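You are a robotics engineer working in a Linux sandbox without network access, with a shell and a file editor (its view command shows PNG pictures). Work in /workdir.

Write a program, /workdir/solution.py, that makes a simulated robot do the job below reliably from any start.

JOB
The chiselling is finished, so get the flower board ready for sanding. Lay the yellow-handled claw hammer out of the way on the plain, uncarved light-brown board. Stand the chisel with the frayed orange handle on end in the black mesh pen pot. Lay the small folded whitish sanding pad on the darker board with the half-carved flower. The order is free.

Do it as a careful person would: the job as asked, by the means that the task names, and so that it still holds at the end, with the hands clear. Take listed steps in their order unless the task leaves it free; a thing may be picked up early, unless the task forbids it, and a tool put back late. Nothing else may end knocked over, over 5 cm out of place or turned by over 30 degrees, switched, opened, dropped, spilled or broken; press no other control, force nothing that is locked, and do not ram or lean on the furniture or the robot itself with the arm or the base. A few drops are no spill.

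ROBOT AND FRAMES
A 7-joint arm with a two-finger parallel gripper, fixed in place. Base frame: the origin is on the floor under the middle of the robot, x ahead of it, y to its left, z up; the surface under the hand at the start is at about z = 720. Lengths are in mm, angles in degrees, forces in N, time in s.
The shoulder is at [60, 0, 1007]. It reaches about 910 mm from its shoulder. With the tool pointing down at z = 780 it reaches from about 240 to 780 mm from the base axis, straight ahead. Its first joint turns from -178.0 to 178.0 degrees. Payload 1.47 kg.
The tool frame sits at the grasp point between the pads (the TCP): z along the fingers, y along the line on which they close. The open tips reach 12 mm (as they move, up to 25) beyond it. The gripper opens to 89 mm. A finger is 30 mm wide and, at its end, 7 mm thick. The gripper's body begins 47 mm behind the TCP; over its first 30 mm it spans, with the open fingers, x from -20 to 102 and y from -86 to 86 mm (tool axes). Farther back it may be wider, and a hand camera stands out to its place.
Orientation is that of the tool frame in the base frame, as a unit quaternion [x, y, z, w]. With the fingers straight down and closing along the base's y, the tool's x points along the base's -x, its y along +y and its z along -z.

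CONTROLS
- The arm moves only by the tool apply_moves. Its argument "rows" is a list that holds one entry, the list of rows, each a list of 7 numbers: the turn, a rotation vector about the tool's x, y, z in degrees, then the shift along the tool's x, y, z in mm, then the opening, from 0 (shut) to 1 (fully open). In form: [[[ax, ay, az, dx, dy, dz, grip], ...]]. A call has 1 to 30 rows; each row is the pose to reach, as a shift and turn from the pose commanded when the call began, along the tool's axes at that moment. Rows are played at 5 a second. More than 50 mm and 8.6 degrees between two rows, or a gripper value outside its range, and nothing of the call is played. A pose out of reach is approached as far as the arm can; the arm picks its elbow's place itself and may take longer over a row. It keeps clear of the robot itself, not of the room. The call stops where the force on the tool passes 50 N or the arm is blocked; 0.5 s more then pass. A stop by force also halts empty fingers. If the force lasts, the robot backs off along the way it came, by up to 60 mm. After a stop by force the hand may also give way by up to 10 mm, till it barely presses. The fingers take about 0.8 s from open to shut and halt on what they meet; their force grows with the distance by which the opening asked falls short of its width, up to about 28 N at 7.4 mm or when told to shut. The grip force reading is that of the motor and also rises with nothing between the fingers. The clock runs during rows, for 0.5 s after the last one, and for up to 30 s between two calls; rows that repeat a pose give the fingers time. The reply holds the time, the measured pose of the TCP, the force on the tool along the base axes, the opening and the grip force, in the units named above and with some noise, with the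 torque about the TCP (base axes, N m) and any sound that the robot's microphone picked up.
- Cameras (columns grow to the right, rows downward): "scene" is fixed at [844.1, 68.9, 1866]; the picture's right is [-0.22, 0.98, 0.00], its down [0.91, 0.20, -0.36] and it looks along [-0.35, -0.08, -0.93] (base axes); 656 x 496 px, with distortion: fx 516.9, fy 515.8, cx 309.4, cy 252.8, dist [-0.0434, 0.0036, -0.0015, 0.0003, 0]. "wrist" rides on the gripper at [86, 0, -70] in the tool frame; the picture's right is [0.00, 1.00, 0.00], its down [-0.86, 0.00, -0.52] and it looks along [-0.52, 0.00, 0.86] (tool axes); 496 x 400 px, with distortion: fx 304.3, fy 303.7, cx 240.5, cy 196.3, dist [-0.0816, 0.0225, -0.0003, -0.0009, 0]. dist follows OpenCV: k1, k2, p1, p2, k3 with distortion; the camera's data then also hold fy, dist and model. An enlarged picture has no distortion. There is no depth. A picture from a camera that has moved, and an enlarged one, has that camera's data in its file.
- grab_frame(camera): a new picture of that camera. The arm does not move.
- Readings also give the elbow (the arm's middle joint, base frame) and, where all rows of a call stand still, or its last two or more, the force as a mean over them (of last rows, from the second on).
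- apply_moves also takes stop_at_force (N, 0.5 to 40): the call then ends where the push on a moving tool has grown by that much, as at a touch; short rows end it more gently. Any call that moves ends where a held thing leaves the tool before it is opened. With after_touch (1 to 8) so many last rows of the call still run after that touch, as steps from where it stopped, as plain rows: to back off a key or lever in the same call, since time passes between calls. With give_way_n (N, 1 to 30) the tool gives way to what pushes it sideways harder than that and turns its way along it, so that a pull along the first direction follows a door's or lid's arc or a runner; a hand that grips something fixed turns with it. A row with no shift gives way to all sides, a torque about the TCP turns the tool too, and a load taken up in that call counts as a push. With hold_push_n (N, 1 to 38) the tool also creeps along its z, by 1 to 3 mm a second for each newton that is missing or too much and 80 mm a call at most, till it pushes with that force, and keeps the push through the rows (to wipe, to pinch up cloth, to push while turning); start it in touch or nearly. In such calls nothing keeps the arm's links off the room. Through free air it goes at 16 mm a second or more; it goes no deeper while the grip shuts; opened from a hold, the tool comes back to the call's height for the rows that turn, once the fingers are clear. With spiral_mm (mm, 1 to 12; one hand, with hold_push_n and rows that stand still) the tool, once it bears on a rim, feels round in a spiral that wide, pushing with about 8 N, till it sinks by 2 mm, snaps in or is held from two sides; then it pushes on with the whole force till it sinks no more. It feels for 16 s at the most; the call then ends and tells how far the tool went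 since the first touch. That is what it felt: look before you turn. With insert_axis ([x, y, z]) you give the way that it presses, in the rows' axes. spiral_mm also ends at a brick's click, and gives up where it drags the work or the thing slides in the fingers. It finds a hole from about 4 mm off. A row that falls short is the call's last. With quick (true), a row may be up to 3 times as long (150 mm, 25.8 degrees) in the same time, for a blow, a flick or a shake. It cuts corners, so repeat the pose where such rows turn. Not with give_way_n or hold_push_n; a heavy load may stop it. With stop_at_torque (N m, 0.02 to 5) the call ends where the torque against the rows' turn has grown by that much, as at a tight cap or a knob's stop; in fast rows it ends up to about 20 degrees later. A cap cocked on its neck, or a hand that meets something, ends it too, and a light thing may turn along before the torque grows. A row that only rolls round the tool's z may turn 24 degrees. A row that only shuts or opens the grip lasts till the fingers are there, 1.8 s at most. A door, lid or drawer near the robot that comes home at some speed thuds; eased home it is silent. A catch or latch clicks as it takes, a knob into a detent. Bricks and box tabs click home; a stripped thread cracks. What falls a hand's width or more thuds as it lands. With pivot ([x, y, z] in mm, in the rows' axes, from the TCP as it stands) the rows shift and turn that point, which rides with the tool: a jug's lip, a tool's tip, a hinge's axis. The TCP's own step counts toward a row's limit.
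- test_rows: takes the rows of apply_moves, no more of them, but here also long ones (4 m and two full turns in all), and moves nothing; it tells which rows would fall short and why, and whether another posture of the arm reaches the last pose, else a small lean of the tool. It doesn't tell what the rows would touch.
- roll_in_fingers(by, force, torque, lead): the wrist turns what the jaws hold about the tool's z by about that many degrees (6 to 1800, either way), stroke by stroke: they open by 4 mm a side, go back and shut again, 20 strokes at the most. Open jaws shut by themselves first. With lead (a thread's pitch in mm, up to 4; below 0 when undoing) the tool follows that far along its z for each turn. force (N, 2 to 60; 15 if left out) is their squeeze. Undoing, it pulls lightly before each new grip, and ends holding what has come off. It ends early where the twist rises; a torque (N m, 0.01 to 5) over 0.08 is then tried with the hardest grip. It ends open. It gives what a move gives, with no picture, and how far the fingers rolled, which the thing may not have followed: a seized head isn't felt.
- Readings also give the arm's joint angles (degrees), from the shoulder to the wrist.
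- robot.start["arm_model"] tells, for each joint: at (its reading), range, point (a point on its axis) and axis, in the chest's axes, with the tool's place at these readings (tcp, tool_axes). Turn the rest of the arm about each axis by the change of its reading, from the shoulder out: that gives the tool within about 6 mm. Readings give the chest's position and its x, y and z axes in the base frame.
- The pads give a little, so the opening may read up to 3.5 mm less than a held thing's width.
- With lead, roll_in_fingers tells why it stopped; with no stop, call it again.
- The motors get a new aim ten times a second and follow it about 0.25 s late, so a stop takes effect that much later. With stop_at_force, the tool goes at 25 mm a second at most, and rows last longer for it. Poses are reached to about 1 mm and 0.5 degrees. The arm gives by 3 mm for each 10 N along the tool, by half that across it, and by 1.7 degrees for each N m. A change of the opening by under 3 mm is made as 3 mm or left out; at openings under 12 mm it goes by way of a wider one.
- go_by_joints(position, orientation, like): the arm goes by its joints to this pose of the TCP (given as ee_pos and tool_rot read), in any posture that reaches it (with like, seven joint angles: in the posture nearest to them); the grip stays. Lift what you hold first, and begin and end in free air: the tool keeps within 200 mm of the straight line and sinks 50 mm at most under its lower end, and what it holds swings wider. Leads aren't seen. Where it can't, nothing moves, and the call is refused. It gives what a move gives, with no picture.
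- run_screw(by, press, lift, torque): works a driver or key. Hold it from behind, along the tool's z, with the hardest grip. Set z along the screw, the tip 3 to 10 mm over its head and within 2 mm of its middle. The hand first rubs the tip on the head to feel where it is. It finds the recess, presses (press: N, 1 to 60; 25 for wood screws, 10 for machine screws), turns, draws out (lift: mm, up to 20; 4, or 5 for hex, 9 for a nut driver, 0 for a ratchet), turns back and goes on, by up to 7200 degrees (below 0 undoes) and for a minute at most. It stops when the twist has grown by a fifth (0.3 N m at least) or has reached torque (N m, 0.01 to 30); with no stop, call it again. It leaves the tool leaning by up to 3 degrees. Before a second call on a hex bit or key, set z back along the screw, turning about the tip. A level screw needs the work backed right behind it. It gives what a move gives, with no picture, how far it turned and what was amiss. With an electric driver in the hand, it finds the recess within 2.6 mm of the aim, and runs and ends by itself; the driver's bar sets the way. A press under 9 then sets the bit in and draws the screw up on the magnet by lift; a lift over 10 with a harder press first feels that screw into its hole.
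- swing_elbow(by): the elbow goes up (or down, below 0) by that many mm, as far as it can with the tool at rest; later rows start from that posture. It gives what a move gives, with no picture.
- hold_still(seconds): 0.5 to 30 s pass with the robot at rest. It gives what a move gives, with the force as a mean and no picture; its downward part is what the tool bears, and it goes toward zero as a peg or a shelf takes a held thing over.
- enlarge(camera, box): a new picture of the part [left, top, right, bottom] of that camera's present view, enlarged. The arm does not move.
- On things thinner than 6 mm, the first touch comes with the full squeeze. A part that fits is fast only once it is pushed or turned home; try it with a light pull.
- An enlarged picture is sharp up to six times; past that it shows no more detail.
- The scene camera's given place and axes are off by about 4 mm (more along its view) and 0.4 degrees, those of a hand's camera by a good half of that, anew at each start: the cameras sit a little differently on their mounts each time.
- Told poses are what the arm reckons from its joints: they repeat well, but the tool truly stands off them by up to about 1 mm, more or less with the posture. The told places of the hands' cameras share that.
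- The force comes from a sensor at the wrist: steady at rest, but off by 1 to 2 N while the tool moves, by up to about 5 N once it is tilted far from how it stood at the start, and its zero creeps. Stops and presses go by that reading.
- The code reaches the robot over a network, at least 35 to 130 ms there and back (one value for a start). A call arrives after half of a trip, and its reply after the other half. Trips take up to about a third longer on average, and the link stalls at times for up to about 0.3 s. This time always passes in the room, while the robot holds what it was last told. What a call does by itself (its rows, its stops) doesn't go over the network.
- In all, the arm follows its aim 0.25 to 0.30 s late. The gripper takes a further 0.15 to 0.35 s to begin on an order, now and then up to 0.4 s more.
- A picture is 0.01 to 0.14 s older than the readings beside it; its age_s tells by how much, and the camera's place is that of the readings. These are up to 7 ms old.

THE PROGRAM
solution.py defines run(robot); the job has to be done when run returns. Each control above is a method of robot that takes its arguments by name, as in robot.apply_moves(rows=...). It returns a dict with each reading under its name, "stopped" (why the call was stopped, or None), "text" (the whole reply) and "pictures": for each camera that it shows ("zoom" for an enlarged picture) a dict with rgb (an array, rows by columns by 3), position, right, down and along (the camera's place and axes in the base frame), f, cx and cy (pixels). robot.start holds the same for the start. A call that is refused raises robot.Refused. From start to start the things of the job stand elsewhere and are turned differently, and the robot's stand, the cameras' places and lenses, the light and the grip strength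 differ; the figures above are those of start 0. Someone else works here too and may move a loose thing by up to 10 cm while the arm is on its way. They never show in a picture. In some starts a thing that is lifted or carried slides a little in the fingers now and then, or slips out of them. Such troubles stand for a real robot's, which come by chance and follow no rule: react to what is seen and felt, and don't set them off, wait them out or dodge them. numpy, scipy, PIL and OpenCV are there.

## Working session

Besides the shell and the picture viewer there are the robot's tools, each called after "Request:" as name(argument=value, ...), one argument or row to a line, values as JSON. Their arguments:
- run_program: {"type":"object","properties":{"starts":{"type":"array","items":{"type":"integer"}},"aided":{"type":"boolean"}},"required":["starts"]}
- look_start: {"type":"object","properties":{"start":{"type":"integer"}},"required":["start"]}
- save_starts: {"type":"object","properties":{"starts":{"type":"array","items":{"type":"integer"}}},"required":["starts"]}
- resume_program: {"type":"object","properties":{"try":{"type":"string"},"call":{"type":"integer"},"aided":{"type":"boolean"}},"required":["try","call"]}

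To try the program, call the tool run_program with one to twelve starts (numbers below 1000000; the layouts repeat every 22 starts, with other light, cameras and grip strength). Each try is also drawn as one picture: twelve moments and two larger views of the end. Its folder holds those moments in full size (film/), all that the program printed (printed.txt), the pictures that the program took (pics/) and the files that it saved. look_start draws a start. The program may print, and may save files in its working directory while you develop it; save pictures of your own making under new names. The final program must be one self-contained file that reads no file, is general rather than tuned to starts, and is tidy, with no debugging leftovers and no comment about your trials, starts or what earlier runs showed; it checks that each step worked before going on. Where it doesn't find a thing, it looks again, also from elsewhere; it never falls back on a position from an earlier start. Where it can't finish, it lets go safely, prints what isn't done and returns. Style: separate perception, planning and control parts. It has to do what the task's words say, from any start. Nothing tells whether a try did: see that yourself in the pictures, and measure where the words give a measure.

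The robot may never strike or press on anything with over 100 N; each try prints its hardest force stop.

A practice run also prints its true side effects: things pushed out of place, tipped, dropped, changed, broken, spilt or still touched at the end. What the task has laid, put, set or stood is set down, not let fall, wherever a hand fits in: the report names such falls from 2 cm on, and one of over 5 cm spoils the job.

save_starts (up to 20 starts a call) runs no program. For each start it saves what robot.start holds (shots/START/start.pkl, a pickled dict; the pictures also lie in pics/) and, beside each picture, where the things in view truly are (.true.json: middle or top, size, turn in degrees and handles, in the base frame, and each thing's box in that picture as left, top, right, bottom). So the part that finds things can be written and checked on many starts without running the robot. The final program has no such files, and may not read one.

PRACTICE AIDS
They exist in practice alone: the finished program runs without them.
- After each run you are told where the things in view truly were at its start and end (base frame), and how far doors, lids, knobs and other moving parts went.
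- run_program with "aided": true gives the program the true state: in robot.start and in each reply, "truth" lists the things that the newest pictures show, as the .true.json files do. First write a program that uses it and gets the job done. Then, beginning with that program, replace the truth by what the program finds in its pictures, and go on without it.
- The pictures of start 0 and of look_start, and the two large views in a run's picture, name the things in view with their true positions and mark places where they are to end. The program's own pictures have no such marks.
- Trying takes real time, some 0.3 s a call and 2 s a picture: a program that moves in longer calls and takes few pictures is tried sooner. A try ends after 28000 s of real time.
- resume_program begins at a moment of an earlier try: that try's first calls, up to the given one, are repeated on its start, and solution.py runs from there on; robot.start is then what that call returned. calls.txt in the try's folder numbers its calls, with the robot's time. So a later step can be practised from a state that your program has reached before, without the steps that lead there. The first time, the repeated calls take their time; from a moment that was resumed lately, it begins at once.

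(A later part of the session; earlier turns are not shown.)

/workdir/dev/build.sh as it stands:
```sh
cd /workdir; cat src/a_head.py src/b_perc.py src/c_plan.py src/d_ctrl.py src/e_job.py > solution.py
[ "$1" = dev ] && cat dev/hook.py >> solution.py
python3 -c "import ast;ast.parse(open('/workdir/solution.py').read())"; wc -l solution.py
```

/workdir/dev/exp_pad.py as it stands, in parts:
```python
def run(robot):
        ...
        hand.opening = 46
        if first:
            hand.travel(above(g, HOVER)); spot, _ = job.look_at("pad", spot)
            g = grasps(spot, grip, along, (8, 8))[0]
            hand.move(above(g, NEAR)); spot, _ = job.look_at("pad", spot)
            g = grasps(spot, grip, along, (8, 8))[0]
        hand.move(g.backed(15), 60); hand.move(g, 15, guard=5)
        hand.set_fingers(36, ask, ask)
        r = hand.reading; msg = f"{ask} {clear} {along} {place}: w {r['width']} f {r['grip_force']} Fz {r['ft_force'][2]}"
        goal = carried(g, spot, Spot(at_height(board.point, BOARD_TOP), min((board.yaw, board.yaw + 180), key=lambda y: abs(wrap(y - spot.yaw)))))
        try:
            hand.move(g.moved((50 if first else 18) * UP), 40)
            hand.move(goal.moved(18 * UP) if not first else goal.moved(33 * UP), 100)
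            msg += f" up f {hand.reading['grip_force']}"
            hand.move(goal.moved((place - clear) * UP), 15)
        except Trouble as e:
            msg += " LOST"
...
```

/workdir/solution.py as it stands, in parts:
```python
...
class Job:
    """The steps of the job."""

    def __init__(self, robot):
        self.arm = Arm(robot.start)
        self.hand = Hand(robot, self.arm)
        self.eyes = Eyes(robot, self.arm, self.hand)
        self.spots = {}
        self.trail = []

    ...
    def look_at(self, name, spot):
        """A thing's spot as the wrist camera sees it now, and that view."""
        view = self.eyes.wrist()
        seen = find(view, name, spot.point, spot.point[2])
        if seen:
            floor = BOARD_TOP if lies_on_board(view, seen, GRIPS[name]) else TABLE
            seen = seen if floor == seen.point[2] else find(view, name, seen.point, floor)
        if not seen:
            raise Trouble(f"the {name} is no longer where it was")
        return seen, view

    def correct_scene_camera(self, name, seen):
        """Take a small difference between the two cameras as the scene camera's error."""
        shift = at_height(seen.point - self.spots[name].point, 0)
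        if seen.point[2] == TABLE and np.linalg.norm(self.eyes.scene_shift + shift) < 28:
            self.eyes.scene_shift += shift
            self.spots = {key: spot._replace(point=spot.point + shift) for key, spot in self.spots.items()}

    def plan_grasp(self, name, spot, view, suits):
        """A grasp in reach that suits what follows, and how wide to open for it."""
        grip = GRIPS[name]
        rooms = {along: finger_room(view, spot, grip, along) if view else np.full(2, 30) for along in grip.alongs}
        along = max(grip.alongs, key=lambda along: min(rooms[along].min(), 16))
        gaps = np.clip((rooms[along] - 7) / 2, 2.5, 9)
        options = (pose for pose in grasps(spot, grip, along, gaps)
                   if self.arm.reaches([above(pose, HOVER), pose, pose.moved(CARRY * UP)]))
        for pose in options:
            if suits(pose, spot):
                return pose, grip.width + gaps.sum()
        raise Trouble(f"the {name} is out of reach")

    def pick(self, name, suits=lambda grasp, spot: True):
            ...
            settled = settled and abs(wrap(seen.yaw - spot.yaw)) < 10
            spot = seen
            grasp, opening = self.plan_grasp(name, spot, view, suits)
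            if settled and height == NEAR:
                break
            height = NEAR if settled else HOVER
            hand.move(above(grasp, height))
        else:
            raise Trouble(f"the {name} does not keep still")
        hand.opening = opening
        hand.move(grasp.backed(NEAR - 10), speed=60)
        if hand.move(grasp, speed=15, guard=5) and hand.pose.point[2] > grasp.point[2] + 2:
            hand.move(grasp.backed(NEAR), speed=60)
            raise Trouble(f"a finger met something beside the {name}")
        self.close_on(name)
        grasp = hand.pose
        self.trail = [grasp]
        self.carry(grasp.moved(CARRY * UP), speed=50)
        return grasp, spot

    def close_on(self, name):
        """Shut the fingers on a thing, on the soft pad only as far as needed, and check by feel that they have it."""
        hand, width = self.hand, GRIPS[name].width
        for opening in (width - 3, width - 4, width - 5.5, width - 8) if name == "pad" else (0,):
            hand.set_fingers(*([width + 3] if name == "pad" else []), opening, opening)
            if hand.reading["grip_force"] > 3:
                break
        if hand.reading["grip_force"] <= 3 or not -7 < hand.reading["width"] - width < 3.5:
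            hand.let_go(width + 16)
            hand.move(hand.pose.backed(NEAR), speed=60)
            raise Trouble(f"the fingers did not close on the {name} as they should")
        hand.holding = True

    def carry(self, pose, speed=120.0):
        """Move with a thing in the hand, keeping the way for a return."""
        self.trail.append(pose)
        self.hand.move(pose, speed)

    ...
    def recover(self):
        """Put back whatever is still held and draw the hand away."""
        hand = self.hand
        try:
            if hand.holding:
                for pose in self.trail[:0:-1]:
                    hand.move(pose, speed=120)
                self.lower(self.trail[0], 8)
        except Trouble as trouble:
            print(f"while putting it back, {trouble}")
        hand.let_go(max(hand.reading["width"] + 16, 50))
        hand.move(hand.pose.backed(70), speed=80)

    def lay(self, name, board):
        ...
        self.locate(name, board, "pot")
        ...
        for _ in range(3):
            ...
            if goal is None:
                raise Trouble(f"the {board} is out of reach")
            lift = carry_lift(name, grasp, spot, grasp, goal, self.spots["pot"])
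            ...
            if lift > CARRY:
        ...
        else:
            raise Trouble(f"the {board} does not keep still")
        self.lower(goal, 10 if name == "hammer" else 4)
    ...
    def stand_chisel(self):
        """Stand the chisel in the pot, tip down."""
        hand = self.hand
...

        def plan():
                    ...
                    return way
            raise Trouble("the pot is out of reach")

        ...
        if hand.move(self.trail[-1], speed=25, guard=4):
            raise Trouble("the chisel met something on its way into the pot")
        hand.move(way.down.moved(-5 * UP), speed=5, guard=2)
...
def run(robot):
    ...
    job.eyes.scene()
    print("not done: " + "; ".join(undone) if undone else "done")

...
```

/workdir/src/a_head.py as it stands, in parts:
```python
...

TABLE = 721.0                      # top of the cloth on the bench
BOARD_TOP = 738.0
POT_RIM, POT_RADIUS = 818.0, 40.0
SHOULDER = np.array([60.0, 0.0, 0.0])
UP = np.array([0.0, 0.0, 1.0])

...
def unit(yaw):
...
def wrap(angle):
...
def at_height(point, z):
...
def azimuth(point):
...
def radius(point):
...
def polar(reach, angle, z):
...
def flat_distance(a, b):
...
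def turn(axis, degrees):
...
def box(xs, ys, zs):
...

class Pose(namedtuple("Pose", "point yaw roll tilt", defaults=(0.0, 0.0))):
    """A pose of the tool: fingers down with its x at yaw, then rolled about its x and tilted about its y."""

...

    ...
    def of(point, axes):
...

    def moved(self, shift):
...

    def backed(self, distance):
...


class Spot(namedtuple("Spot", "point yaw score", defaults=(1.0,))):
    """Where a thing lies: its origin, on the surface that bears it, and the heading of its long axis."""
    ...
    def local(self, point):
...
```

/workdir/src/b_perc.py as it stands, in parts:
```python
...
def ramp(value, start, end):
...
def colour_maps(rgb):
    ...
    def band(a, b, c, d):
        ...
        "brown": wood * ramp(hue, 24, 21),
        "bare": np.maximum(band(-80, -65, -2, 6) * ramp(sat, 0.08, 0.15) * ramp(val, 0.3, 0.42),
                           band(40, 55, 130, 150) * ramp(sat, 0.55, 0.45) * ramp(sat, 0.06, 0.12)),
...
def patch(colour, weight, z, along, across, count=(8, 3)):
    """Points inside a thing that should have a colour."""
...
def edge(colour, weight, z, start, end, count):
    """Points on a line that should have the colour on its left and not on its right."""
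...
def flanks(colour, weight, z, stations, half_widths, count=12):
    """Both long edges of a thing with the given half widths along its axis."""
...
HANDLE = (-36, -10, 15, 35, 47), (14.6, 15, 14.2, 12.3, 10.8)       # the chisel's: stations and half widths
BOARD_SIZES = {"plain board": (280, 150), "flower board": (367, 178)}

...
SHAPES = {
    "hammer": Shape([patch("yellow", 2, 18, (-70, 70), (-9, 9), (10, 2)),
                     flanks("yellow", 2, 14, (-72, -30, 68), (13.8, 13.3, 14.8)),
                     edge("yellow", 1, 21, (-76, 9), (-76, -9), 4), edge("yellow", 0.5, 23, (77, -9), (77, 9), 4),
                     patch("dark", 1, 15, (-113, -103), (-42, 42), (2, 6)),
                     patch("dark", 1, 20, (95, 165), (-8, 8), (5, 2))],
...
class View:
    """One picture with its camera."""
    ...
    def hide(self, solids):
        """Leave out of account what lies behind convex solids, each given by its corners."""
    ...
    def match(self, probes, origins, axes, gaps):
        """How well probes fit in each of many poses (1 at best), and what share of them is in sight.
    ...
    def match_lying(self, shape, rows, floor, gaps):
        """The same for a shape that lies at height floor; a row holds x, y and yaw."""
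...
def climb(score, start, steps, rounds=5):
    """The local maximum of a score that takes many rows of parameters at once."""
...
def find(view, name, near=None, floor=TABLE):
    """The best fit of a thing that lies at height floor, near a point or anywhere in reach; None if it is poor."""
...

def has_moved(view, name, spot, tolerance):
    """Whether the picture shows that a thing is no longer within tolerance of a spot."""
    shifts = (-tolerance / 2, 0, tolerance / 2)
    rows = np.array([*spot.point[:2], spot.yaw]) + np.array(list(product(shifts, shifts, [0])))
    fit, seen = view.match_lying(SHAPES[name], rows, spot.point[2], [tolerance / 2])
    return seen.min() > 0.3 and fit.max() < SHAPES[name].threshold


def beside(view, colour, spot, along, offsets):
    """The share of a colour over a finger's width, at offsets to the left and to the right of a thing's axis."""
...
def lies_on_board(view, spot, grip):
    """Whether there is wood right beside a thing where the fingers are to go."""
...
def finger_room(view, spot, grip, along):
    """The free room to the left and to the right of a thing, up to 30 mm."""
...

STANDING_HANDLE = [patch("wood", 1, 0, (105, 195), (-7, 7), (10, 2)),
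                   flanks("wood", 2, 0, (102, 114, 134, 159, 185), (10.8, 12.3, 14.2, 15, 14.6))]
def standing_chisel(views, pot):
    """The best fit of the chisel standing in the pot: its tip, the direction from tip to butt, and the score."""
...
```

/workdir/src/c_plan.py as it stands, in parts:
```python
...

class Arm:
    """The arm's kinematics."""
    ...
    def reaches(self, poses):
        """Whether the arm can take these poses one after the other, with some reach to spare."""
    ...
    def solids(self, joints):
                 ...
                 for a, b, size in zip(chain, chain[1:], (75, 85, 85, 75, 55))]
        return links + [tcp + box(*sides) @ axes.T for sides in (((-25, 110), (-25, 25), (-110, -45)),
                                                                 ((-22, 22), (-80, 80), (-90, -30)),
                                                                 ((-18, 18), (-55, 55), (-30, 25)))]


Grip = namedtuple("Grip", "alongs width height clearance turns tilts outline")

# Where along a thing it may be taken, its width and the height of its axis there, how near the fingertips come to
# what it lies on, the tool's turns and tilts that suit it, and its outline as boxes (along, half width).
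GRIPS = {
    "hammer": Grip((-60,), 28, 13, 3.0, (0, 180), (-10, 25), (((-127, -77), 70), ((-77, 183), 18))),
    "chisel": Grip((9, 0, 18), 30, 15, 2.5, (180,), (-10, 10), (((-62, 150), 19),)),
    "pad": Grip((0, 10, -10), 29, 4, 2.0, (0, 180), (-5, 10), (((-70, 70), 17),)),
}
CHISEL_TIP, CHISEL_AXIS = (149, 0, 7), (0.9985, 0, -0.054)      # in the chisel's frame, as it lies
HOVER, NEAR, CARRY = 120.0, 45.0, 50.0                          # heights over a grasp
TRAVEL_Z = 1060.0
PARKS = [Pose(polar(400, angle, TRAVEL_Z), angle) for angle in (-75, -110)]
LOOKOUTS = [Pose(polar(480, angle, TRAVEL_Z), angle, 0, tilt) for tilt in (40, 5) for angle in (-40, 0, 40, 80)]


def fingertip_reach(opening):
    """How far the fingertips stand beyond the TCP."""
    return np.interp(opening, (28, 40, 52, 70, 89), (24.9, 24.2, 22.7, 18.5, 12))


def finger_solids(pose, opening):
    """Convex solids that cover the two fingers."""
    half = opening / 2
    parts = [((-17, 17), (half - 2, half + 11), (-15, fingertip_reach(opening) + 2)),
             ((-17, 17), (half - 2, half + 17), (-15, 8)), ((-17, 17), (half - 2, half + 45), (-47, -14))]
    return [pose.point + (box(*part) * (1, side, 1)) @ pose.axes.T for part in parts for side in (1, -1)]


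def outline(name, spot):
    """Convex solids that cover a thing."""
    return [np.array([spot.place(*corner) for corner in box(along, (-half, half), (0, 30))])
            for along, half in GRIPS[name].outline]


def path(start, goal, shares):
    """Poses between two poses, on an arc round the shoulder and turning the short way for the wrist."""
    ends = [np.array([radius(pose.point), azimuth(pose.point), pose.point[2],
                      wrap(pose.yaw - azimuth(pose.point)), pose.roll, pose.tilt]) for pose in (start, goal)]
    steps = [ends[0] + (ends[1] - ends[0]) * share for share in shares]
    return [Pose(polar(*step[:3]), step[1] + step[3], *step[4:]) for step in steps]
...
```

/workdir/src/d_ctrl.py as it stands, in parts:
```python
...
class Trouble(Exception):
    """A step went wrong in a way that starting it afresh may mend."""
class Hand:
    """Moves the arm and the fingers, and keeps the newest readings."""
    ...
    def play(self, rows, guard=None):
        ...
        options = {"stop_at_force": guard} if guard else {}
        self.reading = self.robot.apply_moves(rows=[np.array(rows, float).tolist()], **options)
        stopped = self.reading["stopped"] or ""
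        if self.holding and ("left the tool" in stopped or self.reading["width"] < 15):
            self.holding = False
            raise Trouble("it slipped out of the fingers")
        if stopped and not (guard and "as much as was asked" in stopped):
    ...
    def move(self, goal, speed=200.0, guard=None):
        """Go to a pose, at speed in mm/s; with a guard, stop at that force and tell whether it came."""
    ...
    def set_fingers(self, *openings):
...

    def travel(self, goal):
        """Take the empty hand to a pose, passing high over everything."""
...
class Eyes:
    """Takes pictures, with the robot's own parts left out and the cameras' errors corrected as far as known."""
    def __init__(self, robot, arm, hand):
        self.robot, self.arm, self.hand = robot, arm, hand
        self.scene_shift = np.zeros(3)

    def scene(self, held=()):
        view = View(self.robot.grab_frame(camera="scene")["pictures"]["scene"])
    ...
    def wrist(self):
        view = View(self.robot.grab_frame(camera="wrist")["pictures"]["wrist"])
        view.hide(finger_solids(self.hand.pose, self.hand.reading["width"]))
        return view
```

```bash
cd /workdir && cp -r src src_v1 && python3 - <<'EOF'
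# ---------------- head
s=open('src/a_head.py').read()
s=s.rstrip('\n')+'''


class Hold(namedtuple("Hold", "depth along pitch")):
    """How the chisel sits in the fingers: where it crosses the tool's z axis, and how far its tip dips toward z."""

    @property
    def axes(self):
        return turn((0, 1, 0), 180 + self.pitch)

    def place(self, along):
        return self.depth * UP + (along - self.along) * self.axes[:, 0]


'''
s=s.replace("POT_RIM, POT_RADIUS = 818.0, 40.0\n","POT_RIM, POT_RADIUS = 818.0, 40.0\nCHISEL_BUTT, CHISEL_TIP = -63.0, 149.0      # along the chisel, from the middle of its handle\n")
s=s.replace("TABLE = 721.0                      # top","TABLE = 721.0                               # top")
s=s.replace('''class Pose(namedtuple''','''def fingertip_reach(opening):
    """How far the fingertips stand beyond the TCP."""
    return np.interp(opening, (28, 40, 52, 70, 89), (24.9, 24.2, 22.7, 18.5, 12))


class Pose(namedtuple''')
open('src/a_head.py','w').write(s)

# ---------------- perception
s=open('src/b_perc.py').read()
s=s.replace('''        "bare": np.max''','''        "frayed": band(15, 22, 36, 42) * ramp(sat, 0.25, 0.35) * ramp(sat, 0.68, 0.58) * ramp(val, 0.3, 0.42),
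        "bare": np.max''')
a=s.index('def has_moved'); b=s.index('def beside')
s=s[:a]+'''def has_moved(view, name, spot, tolerance):
    """Whether the picture shows that a thing is no longer within tolerance of a spot."""
    shifts = (-tolerance / 2, 0, tolerance / 2)
    rows = np.array([*spot.point[:2], spot.yaw]) + np.array(list(product(shifts, shifts, [0])))
    fit, seen = view.match_lying(SHAPES[name], rows, spot.point[2], [tolerance / 2])
    return seen.min() > 0.3 and fit.max() < SHAPES[name].threshold


'''+s[b:]
a=s.index('STANDING_HANDLE =')
s=s[:a]+'''def wrist_camera_error(view, pose, opening):
    """By how much the wrist camera misplaces what is near the hand, in the tool's axes, judged by the fingertips."""
    y, z, axes = opening / 2, fingertip_reach(opening), pose.axes
    tips = [edge("black", 1, z, (-13, y), (13, y), 10), edge("black", 1, z, (15, y + 1), (15, y + 6), 5),
            edge("black", 1, z, (13, -y), (-13, -y), 10), edge("black", 1, z, (15, -y - 6), (15, -y - 1), 5)]

    def score(rows, gaps):
        return view.match(tips, pose.point + rows @ axes.T, np.tile(axes, (len(rows), 1, 1)), gaps)[0]

    rows = box(*[np.arange(-9, 10)] * 3)
    best = climb(lambda rows: score(rows, [0.4, 0.8, 1.2]), rows[np.argmax(score(rows, [1, 2]))], [0.5] * 3, rounds=4)
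    return best if score(best[None], [1.2])[0] > 0.6 else np.zeros(3)


HELD_CHISEL = [patch("frayed", 1, 12, (-57, -50), (-8, 8), (2, 4)), edge("frayed", 2, 0, (-63, 8), (-63, -8), 6),
               patch("wood", 1, 12, (-30, 10), (-6, 6), (4, 2)), flanks("any", 3, 0, *HANDLE),
               edge("dark", 1.5, 8.3, (50.5, 4), (50.5, -4), 4), patch("dark", 1, 9, (55, 62), (-4, 4), (2, 2)),
               flanks("any", 1, 0, (56, 64), (9.5, 9.5), 3), patch("dark", 1, 0, (85, 145), (-1, 1), (6, 1)),
               edge("any", 0.5, 0, (149, -3), (149, 3), 3)]


def held_chisel(view, pose, hold):
    """The chisel's hold, changed if the wrist camera shows that it has slid or pivoted; None if it does not fit."""
    axes = pose.axes

    def score(rows, gaps):
        holds = [Hold(hold.depth, *row) for row in rows]
        origins = pose.point + np.array([each.place(0) for each in holds]) @ axes.T
        return view.match(HELD_CHISEL, origins, axes @ np.array([each.axes for each in holds]), gaps)[0]

    rows = hold[1:] + np.array(list(product(range(-20, 11, 2), range(-16, 31, 2))))
    best = climb(lambda rows: score(rows, [0.5, 1, 2]), rows[np.argmax(score(rows, [1.5, 3]))], [1, 1], rounds=3)
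    if score(best[None], [1.5])[0] < 0.55:
        return None
    return hold if np.all(np.abs(best - hold[1:]) < (4, 3)) else Hold(hold.depth, *best)


'''+s[a:]
open('src/b_perc.py','w').write(s)

# ---------------- planning
s=open('src/c_plan.py').read()
s=s[:s.index('Grip = namedtuple')].replace('''        return links + [tcp + box(*sides) @ axes.T for sides in (((-25, 110), (-25, 25), (-110, -45)),
                                                                 ((-22, 22), (-80, 80), (-90, -30)),
                                                                 ((-18, 18), (-55, 55), (-30, 25)))]
''','''        return links + [tcp + box(*sides) @ axes.T for sides in GRIPPER]
''').replace('''class Arm:''','''GRIPPER = (((-25, 110), (-25, 25), (-110, -45)), ((-22, 22), (-80, 80), (-90, -30)), ((-18, 18), (-40, 40), (-30, 25)))


class Arm:''')+'''Grip = namedtuple("Grip", "alongs width height clearance turns tilts outline")
Column = namedtuple("Column", "point radius top")

# Where along a thing it may be taken, its width and the height of its axis there, how near the fingertips come to
# what it lies on, the tool's turns and tilts that suit it, and its outline as boxes (along, half width).
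GRIPS = {
    "hammer": Grip((-59,), 28, 13, 3.0, (0, 180), (-10, 25), (((-127, -77), 70), ((-77, 183), 18))),
    "chisel": Grip((9, 0, 18), 30, 15, 2.5, (180,), (-10, 10), (((CHISEL_BUTT, CHISEL_TIP), 19),)),
    "pad": Grip((0, 10, -10), 29, 4, 4.0, (0, 180), (-5, 10), (((-70, 70), 17),)),
}
HOVER, NEAR, CARRY = 120.0, 45.0, 50.0                          # heights over a grasp
TRAVEL_Z = 1060.0
PARKS = [Pose(polar(400, angle, TRAVEL_Z), angle) for angle in (-75, -110)]
LOOKOUTS = [Pose(polar(480, angle, TRAVEL_Z), angle, 0, tilt) for tilt in (40, 5) for angle in (-40, 0, 40, 80)]


def finger_solids(pose, opening):
    """Convex solids that cover the two fingers."""
    half = opening / 2
    parts = [((-17, 17), (half - 1, half + 11), (-15, fingertip_reach(opening) + 2)),
             ((-17, 17), (half - 1, half + 17), (-15, 8)), ((-17, 17), (half - 1, half + 45), (-47, -14))]
    return [pose.point + (box(*part) * (1, side, 1)) @ pose.axes.T for part in parts for side in (1, -1)]


def chisel_solids(pose, hold):
    """Convex solids that cover the held chisel."""
    parts = [((CHISEL_BUTT - 3, -30), (-23, 23), (-23, 23)), ((-30, 66), (-17, 17), (-17, 17)),
             ((66, CHISEL_TIP), (-8, 8), (-8, 8))]
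    return [pose.point + (hold.place(0) + box(*part) @ hold.axes.T) @ pose.axes.T for part in parts]


def outline(name, spot):
    """Convex solids that cover a thing."""
    return [np.array([spot.place(*corner) for corner in box(along, (-half, half), (0, 30))])
            for along, half in GRIPS[name].outline]


def pot_column(pot, filled):
    """The room taken by the pot, with or without the chisel leaning in it."""
    return Column(pot.point, 90, 940) if filled else Column(pot.point, POT_RADIUS + 8, POT_RIM + 8)


def touches(points, column):
    """Whether any of some points is within a column."""
    return bool(np.any((flat_distance(points.T, column.point) < column.radius) & (points[:, 2] < column.top)))


def gripper_points(pose):
    """Points that fill the gripper."""
    points = np.vstack([box(*[np.linspace(*side, 5) for side in sides]) for sides in GRIPPER])
    return pose.point + points @ pose.axes.T


def path(start, goal, shares):
    """Poses between two poses, on an arc round the shoulder and turning the short way for the wrist."""
    ends = [np.array([radius(pose.point), azimuth(pose.point), pose.point[2],
                      wrap(pose.yaw - azimuth(pose.point)), pose.roll, pose.tilt]) for pose in (start, goal)]
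    steps = [ends[0] + (ends[1] - ends[0]) * share for share in shares]
    return [Pose(polar(*step[:3]), step[1] + step[3], *step[4:]) for step in steps]


def with_tips_at(pose, openings, z):
    """A pose moved along the fingers until the lowest fingertip comes down to z at any of these openings."""
    corners = np.vstack([box((-15, 15), (-width / 2 - 7, width / 2 + 7), [fingertip_reach(width)])
                         for width in openings])
    return pose.backed((pose.point[2] + (corners @ pose.axes[2]).min() - z) / pose.axes[2, 2])


def grasps(spot, grip, along, gaps):
    """Poses for grasping a thing with the given gaps to its left and right, the most upright first."""
    middle = spot.place(along, (gaps[0] - gaps[1]) / 2, grip.height)
    bearing = azimuth(middle)
    options = []
    for spin, skew, roll, tilt in product(grip.turns, (0, -15, 15), range(-30, 31, 5),
                                          range(grip.tilts[0], grip.tilts[1] + 1, 5)):
        pose = Pose(middle, spot.yaw + spin + skew, roll, tilt)
        twist = abs(wrap(pose.yaw - bearing))
        if twist < 168 and (twist > 150 or not skew):
            options.append((np.hypot(roll, 0.7 * tilt) + abs(skew) + twist / 100, pose))
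    for _, pose in sorted(options, key=lambda option: option[0]):
        if radius(middle) < 650 or pose.axes[:, 2] @ unit(bearing) > -0.01:
            clearance = max(2.0, grip.clearance - abs(pose.roll) / 4)
            yield with_tips_at(pose, (grip.width, grip.width + sum(gaps)), spot.point[2] + clearance)


def above(pose, height):
    """A pose for looking at a grasp from above; near the end of the arm's reach it is drawn in a little."""
    inward = np.clip(radius(pose.point) - 660, 0, 25) * height / HOVER
    return pose.backed(height).moved(-inward * unit(azimuth(pose.point)))


class Load(namedtuple("Load", "name grasp spot")):
    """A thing in the hand, with the pose in which it was grasped and the spot where it lay."""

    def spot_at(self, pose):
        spin = pose.yaw - self.grasp.yaw
        return Spot(pose.point + turn(UP, spin) @ (self.spot.point - self.grasp.point), self.spot.yaw + spin)

    def pose_for(self, spot):
        spin = wrap(spot.yaw - self.spot.yaw)
        point = spot.point + turn(UP, spin) @ (self.grasp.point - self.spot.point)
        return self.grasp._replace(point=point, yaw=self.grasp.yaw + spin)

    def points(self, pose):
        """Points that fill the gripper and the thing's underside."""
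        spot = self.spot_at(pose)
        under = [spot.place(*point) for along, half in GRIPS[self.name].outline
                 for point in box(np.linspace(*along, 8), np.linspace(-half - 8, half + 8, 5), [-12])]
        return np.vstack([under, gripper_points(pose)])


def laying_poses(load, board):
    """Poses that lay a held thing along a board, the best first."""
    shifts = {"hammer": (-12, -25, -38), "pad": (0, -40, 40)}[load.name]
    yaws = sorted((board.yaw, board.yaw + 180), key=lambda yaw: abs(wrap(yaw - load.spot.yaw)))
    poses = [load.pose_for(Spot(at_height(board.point + shift * unit(yaw), BOARD_TOP), yaw))
             for yaw in yaws for shift in shifts]
    return [pose for pose in poses if abs(wrap(pose.yaw - azimuth(pose.point))) < 160]


def route(load, start, goal, column):
    """Poses that carry a thing from one pose to another: low, or over the column if that is in the way."""
    poses = [start, goal]
    for z in np.arange(start.point[2], TRAVEL_Z, 15):
        poses = [pose._replace(point=at_height(pose.point, max(z, pose.point[2]))) for pose in (start, goal)]
        if not any(touches(load.points(pose), column) for pose in path(*poses, np.linspace(0, 1, 25))):
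            break
    return poses if poses[0].point[2] > start.point[2] else poses[1:]


def rests_on(name, spot, board_name, board):
    """Whether a thing's weight is well within a board, and the thing with it."""
    offsets = np.array([board.local(spot.place(along)) for along in (GRIPS[name].alongs[0] - 10, 30)])
    return bool(np.all(np.abs(offsets) < np.array(BOARD_SIZES[board_name]) / 2 - 20))


Insertion = namedtuple("Insertion", "level look near over down")
LEAN, TIP_OFFSET = 8.0, 10.5


def chisel_hold(load):
    """How the chisel sits in the fingers just after the grasp."""
    middle, tip = (load.grasp.axes.T @ (load.spot.place(*point) - load.grasp.point)
                   for point in ((0, 0, 15), (CHISEL_TIP, 0, 7)))
    pitch = np.arctan2(tip[2] - middle[2], middle[0] - tip[0])
    return Hold(middle[2] + middle[0] * np.tan(pitch), middle[0] / np.cos(pitch), np.degrees(pitch))


def insertions(hold, pot, start):
    """Ways to turn the chisel tip down and stand it in the pot, the best first.

    Halfway through the turn the pot is in the wrist camera's sight. The chisel is top-heavy, so it is set down
    already leaning on the near side of the rim, where its tip cannot skid away.
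    """
    bearing = azimuth(pot.point)
    station = bearing - np.clip(bearing - azimuth(start.point), 38, 50)
    for twist in (90, 70, 50, 105):
        yaw = bearing + twist
        ahead, outward = unit(yaw), unit(yaw - 90)
        level = Pose(polar(520, station, TABLE + 85), station + twist - 15)
        look = Pose(at_height(pot.point - 205 * unit(bearing + 90), TABLE + 210), bearing + 47, 0, 50)
        down = Pose(pot.point + TIP_OFFSET * outward + UP, yaw, LEAN, 90 - hold.pitch)
        down = down.moved(-down.axes @ hold.place(CHISEL_TIP))
        over = down.moved((POT_RIM - TABLE + 25) * UP - (TIP_OFFSET + 6) * outward)
        yield Insertion(level, look, over.moved(-75 * ahead), over, down)


'''
open('src/c_plan.py','w').write(s)

# ---------------- control
s=open('src/d_ctrl.py').read()
s=s.replace('''        self.reading = self.robot.apply_moves(rows=[np.array(rows, float).tolist()], **options)
''','''        try:
            self.reading = self.robot.apply_moves(rows=[np.array(rows, float).tolist()], **options)
        except self.robot.Refused as refusal:
            raise Trouble(f"a move was refused: {refusal}") from refusal
''')
s=s.replace('''    def travel(self, goal):''','''    def wait(self, seconds):
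        self.reading = self.robot.hold_still(seconds=seconds)

    def travel(self, goal):''')
s=s.replace('''        self.scene_shift = np.zeros(3)
''','''        self.scene_shift = np.zeros(3)
        self.wrist_error = wrist_camera_error(View(robot.start["pictures"]["wrist"]), hand.pose, robot.start["width"])
''')
s=s.replace('''        view.hide(finger_solids(self.hand.pose''','''        view.position -= self.hand.pose.axes @ self.wrist_error
        view.hide(finger_solids(self.hand.pose''')
open('src/d_ctrl.py','w').write(s)
EOF
cat > src/e_job.py <<'EOF'
# ------------------------------------------------------------------ the job

PLACES = {"hammer": "plain board", "chisel": "pot", "pad": "flower board"}      # in the order of the work
ATTEMPTS = 6


class Job:
    """The steps of the job."""

    def __init__(self, robot):
        self.arm = Arm(robot.start)
        self.hand = Hand(robot, self.arm)
        self.eyes = Eyes(robot, self.arm, self.hand)
        self.spots = {}
        self.chisel_stands = False
        self.trail = []

    def survey(self):
        """Look at everything afresh, with the arm out of the way."""
        self.hand.travel(PARKS[0])
        view = self.eyes.scene()
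        self.spots = {name: spot for name in SHAPES if (spot := find(view, name))}
        if "pot" in self.spots and standing_chisel([view], self.spots["pot"])[2] > 0.6:
            self.chisel_stands = True
        elif "chisel" in self.spots:
            self.chisel_stands = False

    def search(self, names):
        """Look from elsewhere for those of these things that the survey did not show."""
        for index, pose in enumerate(PARKS[1:] + LOOKOUTS):
            missing = [name for name in names if name not in self.spots]
            if missing:
                self.hand.travel(pose)
                view = self.eyes.wrist() if index else self.eyes.scene()
                self.spots.update({name: spot for name in missing if (spot := find(view, name))})
        for name in names:
            if name not in self.spots:
                raise Trouble(f"the {name} is nowhere to be seen")

    def is_done(self, name):
        place = PLACES[name]
        if name == "chisel":
            return self.chisel_stands
        return {name, place} <= set(self.spots) and rests_on(name, self.spots[name], place, self.spots[place])

    def put_away(self, name):
        self.search([name, PLACES[name], "pot"])
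        if name == "chisel":
            self.stand_chisel()
        elif not self.is_done(name):
            self.lay(name, PLACES[name])

    @property
    def column(self):
        return pot_column(self.spots["pot"], self.chisel_stands)

    def look_at(self, name, spot):
        """A thing's spot as the wrist camera sees it now, and that view."""
        view = self.eyes.wrist()
        seen = find(view, name, spot.point, spot.point[2])
        if seen:
            floor = BOARD_TOP if lies_on_board(view, seen, GRIPS[name]) else TABLE
            seen = seen if floor == seen.point[2] else find(view, name, seen.point, floor)
        if not seen:
            raise Trouble(f"the {name} is no longer where it was")
        return seen, view

    def correct_scene_camera(self, name, seen):
        """Take a small difference between the two cameras as the scene camera's error."""
        shift = at_height(seen.point - self.spots[name].point, 0)
        if seen.point[2] == TABLE and np.linalg.norm(self.eyes.scene_shift + shift) < 28:
            self.eyes.scene_shift += shift
            self.spots = {key: spot._replace(point=spot.point + shift) for key, spot in self.spots.items()}

    def plan_grasp(self, name, spot, view, suits):
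        """A grasp that is in reach, clear of the pot and suits what follows, and how wide to open for it."""
        grip = GRIPS[name]
        rooms = {along: finger_room(view, spot, grip, along) if view else np.full(2, 30) for along in grip.alongs}
        for along in sorted(grip.alongs, key=lambda along: -min(rooms[along].min(), 16)):
            gaps = np.clip((rooms[along] - 7) / 2, 2.5, 9)
            for pose in grasps(spot, grip, along, gaps):
                poses = [above(pose, HOVER), pose, pose.moved(CARRY * UP)]
                if not any(touches(gripper_points(each), self.column) for each in poses) \
                        and self.arm.reaches(poses) and suits(Load(name, pose, spot)):
                    return pose, grip.width + gaps.sum()
        raise Trouble(f"the {name} is out of reach")

    def pick(self, name, suits=lambda load: True):
        """Close in on a thing under the wrist camera, grasp it and lift it a little."""
        hand, spot = self.hand, self.spots[name]
        grasp, hand.opening = self.plan_grasp(name, spot, None, suits)
        hand.travel(above(grasp, HOVER))
        height = HOVER
        for look in range(6):
            seen, view = self.look_at(name, spot)
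            if look == 0:
                self.correct_scene_camera(name, seen)
            settled = flat_distance(seen.point, spot.point) < (8 if height == NEAR else 30)
            settled = settled and abs(wrap(seen.yaw - spot.yaw)) < 10
            spot = seen
            grasp, hand.opening = self.plan_grasp(name, spot, view, suits)
            if settled and height == NEAR:
                break
            height = NEAR if settled else HOVER
            hand.move(above(grasp, height))
        else:
            raise Trouble(f"the {name} does not keep still")
        hand.move(grasp.backed(NEAR - 10), speed=60)
        if hand.move(grasp, speed=15, guard=5) and hand.pose.point[2] > grasp.point[2] + 2:
            raise Trouble(f"a finger met something beside the {name}")
        self.close_on(name, spot)
        self.trail = [hand.pose]
        self.carry(hand.pose.moved(CARRY * UP), speed=50)
        return Load(name, self.trail[0], spot)

    def close_on(self, name, spot):
        """Shut the fingers on a thing, on the soft pad only as far as needed, and check by feel that they have it."""
        hand, width, opening = self.hand, GRIPS[name].width, self.hand.opening
        for squeeze in (3, 4.5, 6, 8) if name == "pad" else (width,):
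            hand.set_fingers(width + 4, width - squeeze, width - squeeze)
            if hand.reading["grip_force"] > 3:
                break
        if name == "hammer" and hand.reading["width"] > width + 3:
            hand.set_fingers(opening, opening)
            hand.move(hand.pose.moved(5 * unit(spot.yaw)), speed=20, guard=5)
            hand.set_fingers(0, 0)
        if hand.reading["grip_force"] <= 3 or not -7 < hand.reading["width"] - width < 3.5:
            raise Trouble(f"the fingers did not close on the {name} as they should")
        hand.holding = True

    def carry(self, *poses, speed=120.0):
        """Move with a thing in the hand, keeping the way for a return."""
        for pose in poses:
            self.hand.move(pose, speed)
            self.trail.append(pose)

    def set_down(self, name, pose):
        """Lower the held thing to a pose, or until it comes to rest, and open the fingers."""
        hand, width = self.hand, GRIPS[name].width
        hand.move(pose.moved(22 * UP), speed=60)
        hand.move(pose, speed=6, guard=5 if name == "pad" else 10)
        hand.let_go(width + 8, width + 22)
        if name == "pad":
            self.shed_pad()

    def shed_pad(self):
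        """The pad's edge can catch on a fingertip; free it before the hand rises.

        While the pad keeps to one finger, that finger is wiped down past it, and at last it is left to hang a little.
        """
        hand = self.hand
        pose = hand.pose
        floor = BOARD_TOP if pose.point[2] > BOARD_TOP + 20 else TABLE
        for height in (2, 2, 2, 35, 45, 55):
            hand.move(with_tips_at(pose, [hand.opening], floor + 15), speed=30)
            seen = find(self.eyes.wrist(), "pad", pose.point, floor)
            aside = seen.local(pose.point)[1] * unit(seen.yaw + 90) if seen else np.zeros(3)
            if seen and np.linalg.norm(aside) < 6:
                return
            hand.move(with_tips_at(pose, [hand.opening], floor + height), speed=12, guard=15)
            hand.wait(0.5 if height < 15 else 10)
            pose = hand.pose.moved(-aside)
            hand.move(pose, speed=20, guard=8)

    def recover(self, name):
        """Put back whatever is still held and draw the hand away."""
        hand = self.hand
        try:
            if hand.holding:
                for pose in self.trail[:0:-1]:
                    hand.move(pose, speed=120)
                self.set_down(name, self.trail[0])
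        except Trouble as trouble:
            print(f"{name}: while putting it back, {trouble}")
        hand.let_go(min(max(hand.reading["width"] + 12, hand.opening), 89))
        if hand.pose.point[2] < TRAVEL_Z - 100:
            hand.move(hand.pose.backed(70), speed=60)

    def lay(self, name, board):
        """Lay a thing on a board, following the board if that is moved meanwhile."""
        hand = self.hand

        def laying_pose(load):
            return next((pose for pose in laying_poses(load, self.spots[board])
                         if not touches(load.points(pose), self.column)
                         and self.arm.reaches([pose.moved(CARRY * UP), pose])), None)

        load = self.pick(name, suits=lambda load: laying_pose(load) is not None)
        lifted = hand.pose
        for _ in range(3):
            view = self.eyes.scene(outline(name, load.spot_at(lifted)))
            for key in (board, "pot"):
                self.spots[key] = find(view, key, self.spots[key].point) or self.spots[key]
            goal = laying_pose(load)
            if goal is None:
                raise Trouble(f"the {board} is out of reach")
            self.carry(*route(load, lifted, goal.moved(33 * UP), self.column))
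            if not has_moved(self.eyes.scene(outline(name, load.spot_at(hand.pose))), board, self.spots[board], 22):
                break
            self.carry(*route(load, hand.pose, lifted, self.column))
        else:
            raise Trouble(f"the {board} does not keep still")
        self.set_down(name, goal)
        hand.move(hand.pose.backed(NEAR), speed=50)

    def plan_insertion(self, hold):
        for way in insertions(hold, self.spots["pot"], self.trail[0]):
            if self.arm.reaches([*way, way.down.backed(90)]):
                return way
        raise Trouble("the pot is out of reach")

    def bring_over_pot(self, hold):
        """Turn the chisel upright, sighting the pot and its own hold on the way, and bring it over the pot."""
        hand = self.hand
        for _ in range(4):
            expected = self.spots["pot"]
            self.carry(self.plan_insertion(hold).look)
            view = self.eyes.wrist()
            hold = held_chisel(view, hand.pose, hold)
            if hold is None:
                raise Trouble("the chisel sits badly in the fingers")
            view.hide(chisel_solids(hand.pose, hold))
            pot = find(view, "pot", expected.point)
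            if pot and flat_distance(pot.point, expected.point) < 25:
                self.correct_scene_camera("pot", pot)
                self.spots["pot"] = expected = pot
                way = self.plan_insertion(hold)
                self.carry(way.near, way.over)
                pot = find(self.eyes.scene(chisel_solids(hand.pose, hold)), "pot", expected.point)
                if not pot or flat_distance(pot.point, expected.point) < 12:
                    return way
                self.carry(way.near)
            self.spots["pot"] = pot or find(self.eyes.scene(), "pot", expected.point) or expected
        raise Trouble("it is not clear where the pot stands")

    def stand_chisel(self):
        """Stand the chisel in the pot, tip down."""
        hand = self.hand
        load = self.pick("chisel")
        hold = chisel_hold(load)
        self.carry(*route(load, hand.pose, self.plan_insertion(hold).level, self.column))
        way = self.bring_over_pot(hold)
        if hand.move(way.down.moved(25 * UP), speed=25, guard=4):
            raise Trouble("the chisel met something on its way into the pot")
        if not hand.move(way.down.moved(-10 * UP), speed=5, guard=2):
            raise Trouble("the chisel did not reach the bottom of the pot")
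        hand.let_go(32, 35, 38, 41, 44, 50, 70)
        hand.move(hand.pose.backed(90), speed=60)
        self.chisel_stands = standing_chisel([self.eyes.wrist()], self.spots["pot"])[2] > 0.45


def run(robot):
    job = Job(robot)
    attempts = dict.fromkeys(PLACES, 0)
    try:
        job.survey()
        while pending := [name for name in PLACES if not job.is_done(name) and attempts[name] < ATTEMPTS]:
            name = pending[0]
            attempts[name] += 1
            try:
                job.put_away(name)
            except Trouble as trouble:
                print(f"{name}: {trouble}")
                job.recover(name)
            job.survey()
    except Trouble as trouble:
        print(f"giving up: {trouble}")
    undone = [f"the {name} is not at the {place}" for name, place in PLACES.items() if not job.is_done(name)]
    print("not done: " + "; ".join(undone) if undone else "done")
EOF
cat > dev/hook.py <<'EOF'


# ---- dev hook
_run=run
def run(robot):
    log=open('log.txt','w'); truth=[]
    import json, builtins, pickle
    np.set_printoptions(precision=1,suppress=True,legacy='1.25')
    last={}
    class Spy:
        def __getattr__(s,k):
            a=getattr(robot,k)
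            if k in('start','Refused'): return a
            def f(**kw):
                r=a(**kw); s.n=getattr(s,'__dict__').get('n',0)+1
                if 'ee_pos' in r and k!='grab_frame':
                    p=Pose.of(r['ee_pos'],Rotation.from_quat(r['tool_rot']).as_matrix()); last['p']=p
                    print(s.n,k[:5],len(kw['rows'][0]) if 'rows' in kw else '',kw.get('stop_at_force',''),'t',r['time'],r['ee_pos'],'o %.0f %.0f %.0f'%(wrap(p.yaw),p.roll,p.tilt),'F',r['ft_force'],'T',r['torque'],'w',r['width'],r['grip_force'],'q',[round(v) for v in r['joint angles']],(r['stopped'] or '')[:70],[x for x in r if 'reach' in x or 'sound' in x or 'heard' in x] or '',file=log)
                else:
                    print(s.n,k,kw,file=log)
                    if 'truth' in r:
                        truth.append((s.n,r['truth']))
                        print('      ',' '.join(f"{t['name'][:6]} {t['centre']} {t.get('yaw')} {t.get('tilt')};" for t in r['truth'] if t['name'][:4] in('claw','flat','fold','pen ','prac','half')),file=log)
                return r
            return f
    G=globals()
    def spy(name,show):
        fn=G[name]
        def g(*a,**k):
            r=fn(*a,**k); print('    ',name,show(a,r),file=log); return r
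        G[name]=g
    spy('find',lambda a,f:(a[1],f and (f.point.round(1),round(f.yaw,1),round(f.score,2))))
    spy('held_chisel',lambda a,h:(np.array(a[2]),h and np.array(h)))
    spy('standing_chisel',lambda a,r:((r[0]-a[1].point).round(),round(np.degrees(np.arccos(r[1][2]))),round(r[2],2)))
    spy('wrist_camera_error',lambda a,r:r)
    spy('has_moved',lambda a,r:(a[1],r))
    _lg=Hand.let_go
    def let_go(self,*o):
        if self.holding and len(o)>3: self.robot.grab_frame(camera='wrist'); self.robot.grab_frame(camera='scene')
        _lg(self,*o)
    Hand.let_go=let_go
    def print(*a,file=None):
        builtins.print(*a,file=log)
        if file is None: builtins.print(*a)
    G['print']=print
    if 'wrist' not in robot.start.get('pictures',{}) or robot.start['width']<80:
        r=robot.apply_moves(rows=[[[0,0,0,0,0,0,1]]]); r['pictures']=robot.grab_frame(camera='wrist')['pictures']; robot.start={**robot.start,**r}
    st={k:v for k,v in robot.start.items() if k!='pictures'}; st['pictures']={'wrist':{k:v for k,v in robot.start['pictures']['wrist'].items()}}
    pickle.dump(st,open('start.pkl','wb'))
    try: _run(Spy())
    finally: log.close(); json.dump(truth,open('truth.json','w'))
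EOF
cat dev/plancheck.py; bash dev/build.sh dev
```

```text
import sys,json,pickle,time
exec(open('dev/evalscene.py').read().split('if __name__')[0]); exec(open('src/d_ctrl.py').read()); exec(open('src/e_job.py').read())
for s in range(22):
    st=pickle.load(open(f'shots/{s}/start.pkl','rb')); T=truth_spots(json.load(open(f'shots/{s}/pics/000_scene.true.json'))['things'])
    S={k:Spot(at_height(v[0],TABLE),v[1]) for k,v in T.items()}
    class Rb: start=st
    J=Job(Rb); arm=J.arm; out=f'{s:2d}'; t0=time.time()
    for name,board in [('hammer','plain board'),('pad','flower board')]:
        lp=lambda g,sp: next((p for p in laying_poses(name,g,sp,S[board]) if arm.reaches([p.moved(CARRY*UP),p])),None)
        g,o=J.plan_grasp(name,S[name],None,lambda g,sp: lp(g,sp) is not None); p=lp(g,S[name])
        out+=f' | {name} z{g.point[2]:.1f} rel{wrap(g.yaw-azimuth(g.point)):.0f} {g.roll} {g.tilt} -> r{radius(p.point):.0f} rel{wrap(p.yaw-azimuth(p.point)):.0f} off{flat_distance(p.point,S[board].point):.0f} lift{carry_lift(name,g,S[name],g,p,S["pot"]):.0f}'
    g,o=J.plan_grasp('chisel',S['chisel'],None,lambda g,sp:True); h=chisel_hold(g,S['chisel'])
    out+=f' | chisel z{g.point[2]:.1f} {g.roll} {g.tilt} tip{h.tip.round()}'
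    for k,w in enumerate(insertions(h,S['pot'],g)):
        ok=arm.reaches([w.level,*path(w.level,w.upright,(0.5,)),*w[1:],w.down.backed(90)]); out+=f' {int(ok)}'
    w=next(insertions(h,S['pot'],g))
    out+=f' tilt{w.down.tilt:.0f} ax{(w.down.axes@h.axis).round(2)} out{unit(azimuth(S["pot"].point)).round(2)}'
    print(out,'%.1f'%(time.time()-t0))
1083 solution.py
```

```bash
cd /workdir && ls && wc -l src/*.py solution.py dev/* && cat src/a_head.py
```

```text
dev
pics
runs
shots
solution.py
src
src_v1
start0
     103 src/a_head.py
     330 src/b_perc.py
     230 src/c_plan.py
     100 src/d_ctrl.py
     269 src/e_job.py
    1083 solution.py
    6037 dev/a.png
    2112 dev/b.png
       3 dev/build.sh
      24 dev/calib.py
      31 dev/col.py
      33 dev/evalscene.py
     115 dev/exp1.py
      62 dev/exp_pad.py
      62 dev/exphead.py
      62 dev/exphead2.py
      27 dev/geo.py
      51 dev/hook.py
      31 dev/kin.py
       2 dev/lg.sh
      32 dev/lib.py
   11502 dev/m0.png
   10737 dev/m12.png
   11164 dev/m18.png
   12572 dev/m6.png
      11 dev/mont.py
      11 dev/outl.py
      18 dev/plancheck.py
      10 dev/pots.py
       1 dev/show.sh
      11 dev/stats.py
      19 dev/t.py
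      15 dev/t2.py
      38 dev/t3.py
   56908 total
"""Clear up after chiselling: hammer onto the plain board, chisel into the pen pot, pad onto the flower board.

Lengths are in mm, angles in degrees and forces in N, in the base frame unless said otherwise.
"""
from collections import namedtuple
from itertools import product

import cv2
import numpy as np
from scipy.spatial.transform import Rotation

TABLE = 721.0                               # top of the cloth on the bench
BOARD_TOP = 738.0
POT_RIM, POT_RADIUS = 818.0, 40.0
CHISEL_BUTT, CHISEL_TIP = -63.0, 149.0      # along the chisel, from the middle of its handle
SHOULDER = np.array([60.0, 0.0, 0.0])
UP = np.array([0.0, 0.0, 1.0])


# ------------------------------------------------------------------ geometry

def unit(yaw):
    return np.array([np.cos(np.radians(yaw)), np.sin(np.radians(yaw)), 0.0])


def wrap(angle):
    return (angle + 180) % 360 - 180


def at_height(point, z):
    return np.array([point[0], point[1], z], float)


def azimuth(point):
    return np.degrees(np.arctan2(point[1], point[0] - SHOULDER[0]))


def radius(point):
    return np.hypot(point[0] - SHOULDER[0], point[1])


def polar(reach, angle, z):
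    return at_height(SHOULDER + reach * unit(angle), z)


def flat_distance(a, b):
    return np.hypot(a[0] - b[0], a[1] - b[1])


def turn(axis, degrees):
    return Rotation.from_rotvec(np.asarray(axis) * degrees, degrees=True).as_matrix()


def box(xs, ys, zs):
    return np.array(list(product(xs, ys, zs)), float)


def fingertip_reach(opening):
    """How far the fingertips stand beyond the TCP."""
    return np.interp(opening, (28, 40, 52, 70, 89), (24.9, 24.2, 22.7, 18.5, 12))


class Pose(namedtuple("Pose", "point yaw roll tilt", defaults=(0.0, 0.0))):
    """A pose of the tool: fingers down with its x at yaw, then rolled about its x and tilted about its y."""

    @property
    def axes(self):
        return Rotation.from_euler("ZXY", [self.yaw, 180 + self.roll, self.tilt], degrees=True).as_matrix()

    @staticmethod
    def of(point, axes):
        yaw, roll, tilt = Rotation.from_matrix(axes).as_euler("ZXY", degrees=True)
        return Pose(np.array(point, float), yaw + 180, -roll, wrap(tilt + 180))

    def moved(self, shift):
        return self._replace(point=self.point + shift)

    def backed(self, distance):
        return self.moved(-distance * self.axes[:, 2])


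class Spot(namedtuple("Spot", "point yaw score", defaults=(1.0,))):
    """Where a thing lies: its origin, on the surface that bears it, and the heading of its long axis."""

    def place(self, along, across=0.0, up=0.0):
        return self.point + along * unit(self.yaw) + across * unit(self.yaw + 90) + up * UP

    def local(self, point):
        offset = point - self.point
        return np.array([offset @ unit(self.yaw), offset @ unit(self.yaw + 90)])


class Hold(namedtuple("Hold", "depth along pitch")):
    """How the chisel sits in the fingers: where it crosses the tool's z axis, and how far its tip dips toward z."""

    @property
    def axes(self):
        return turn((0, 1, 0), 180 + self.pitch)

    def place(self, along):
        return self.depth * UP + (along - self.along) * self.axes[:, 0]
```

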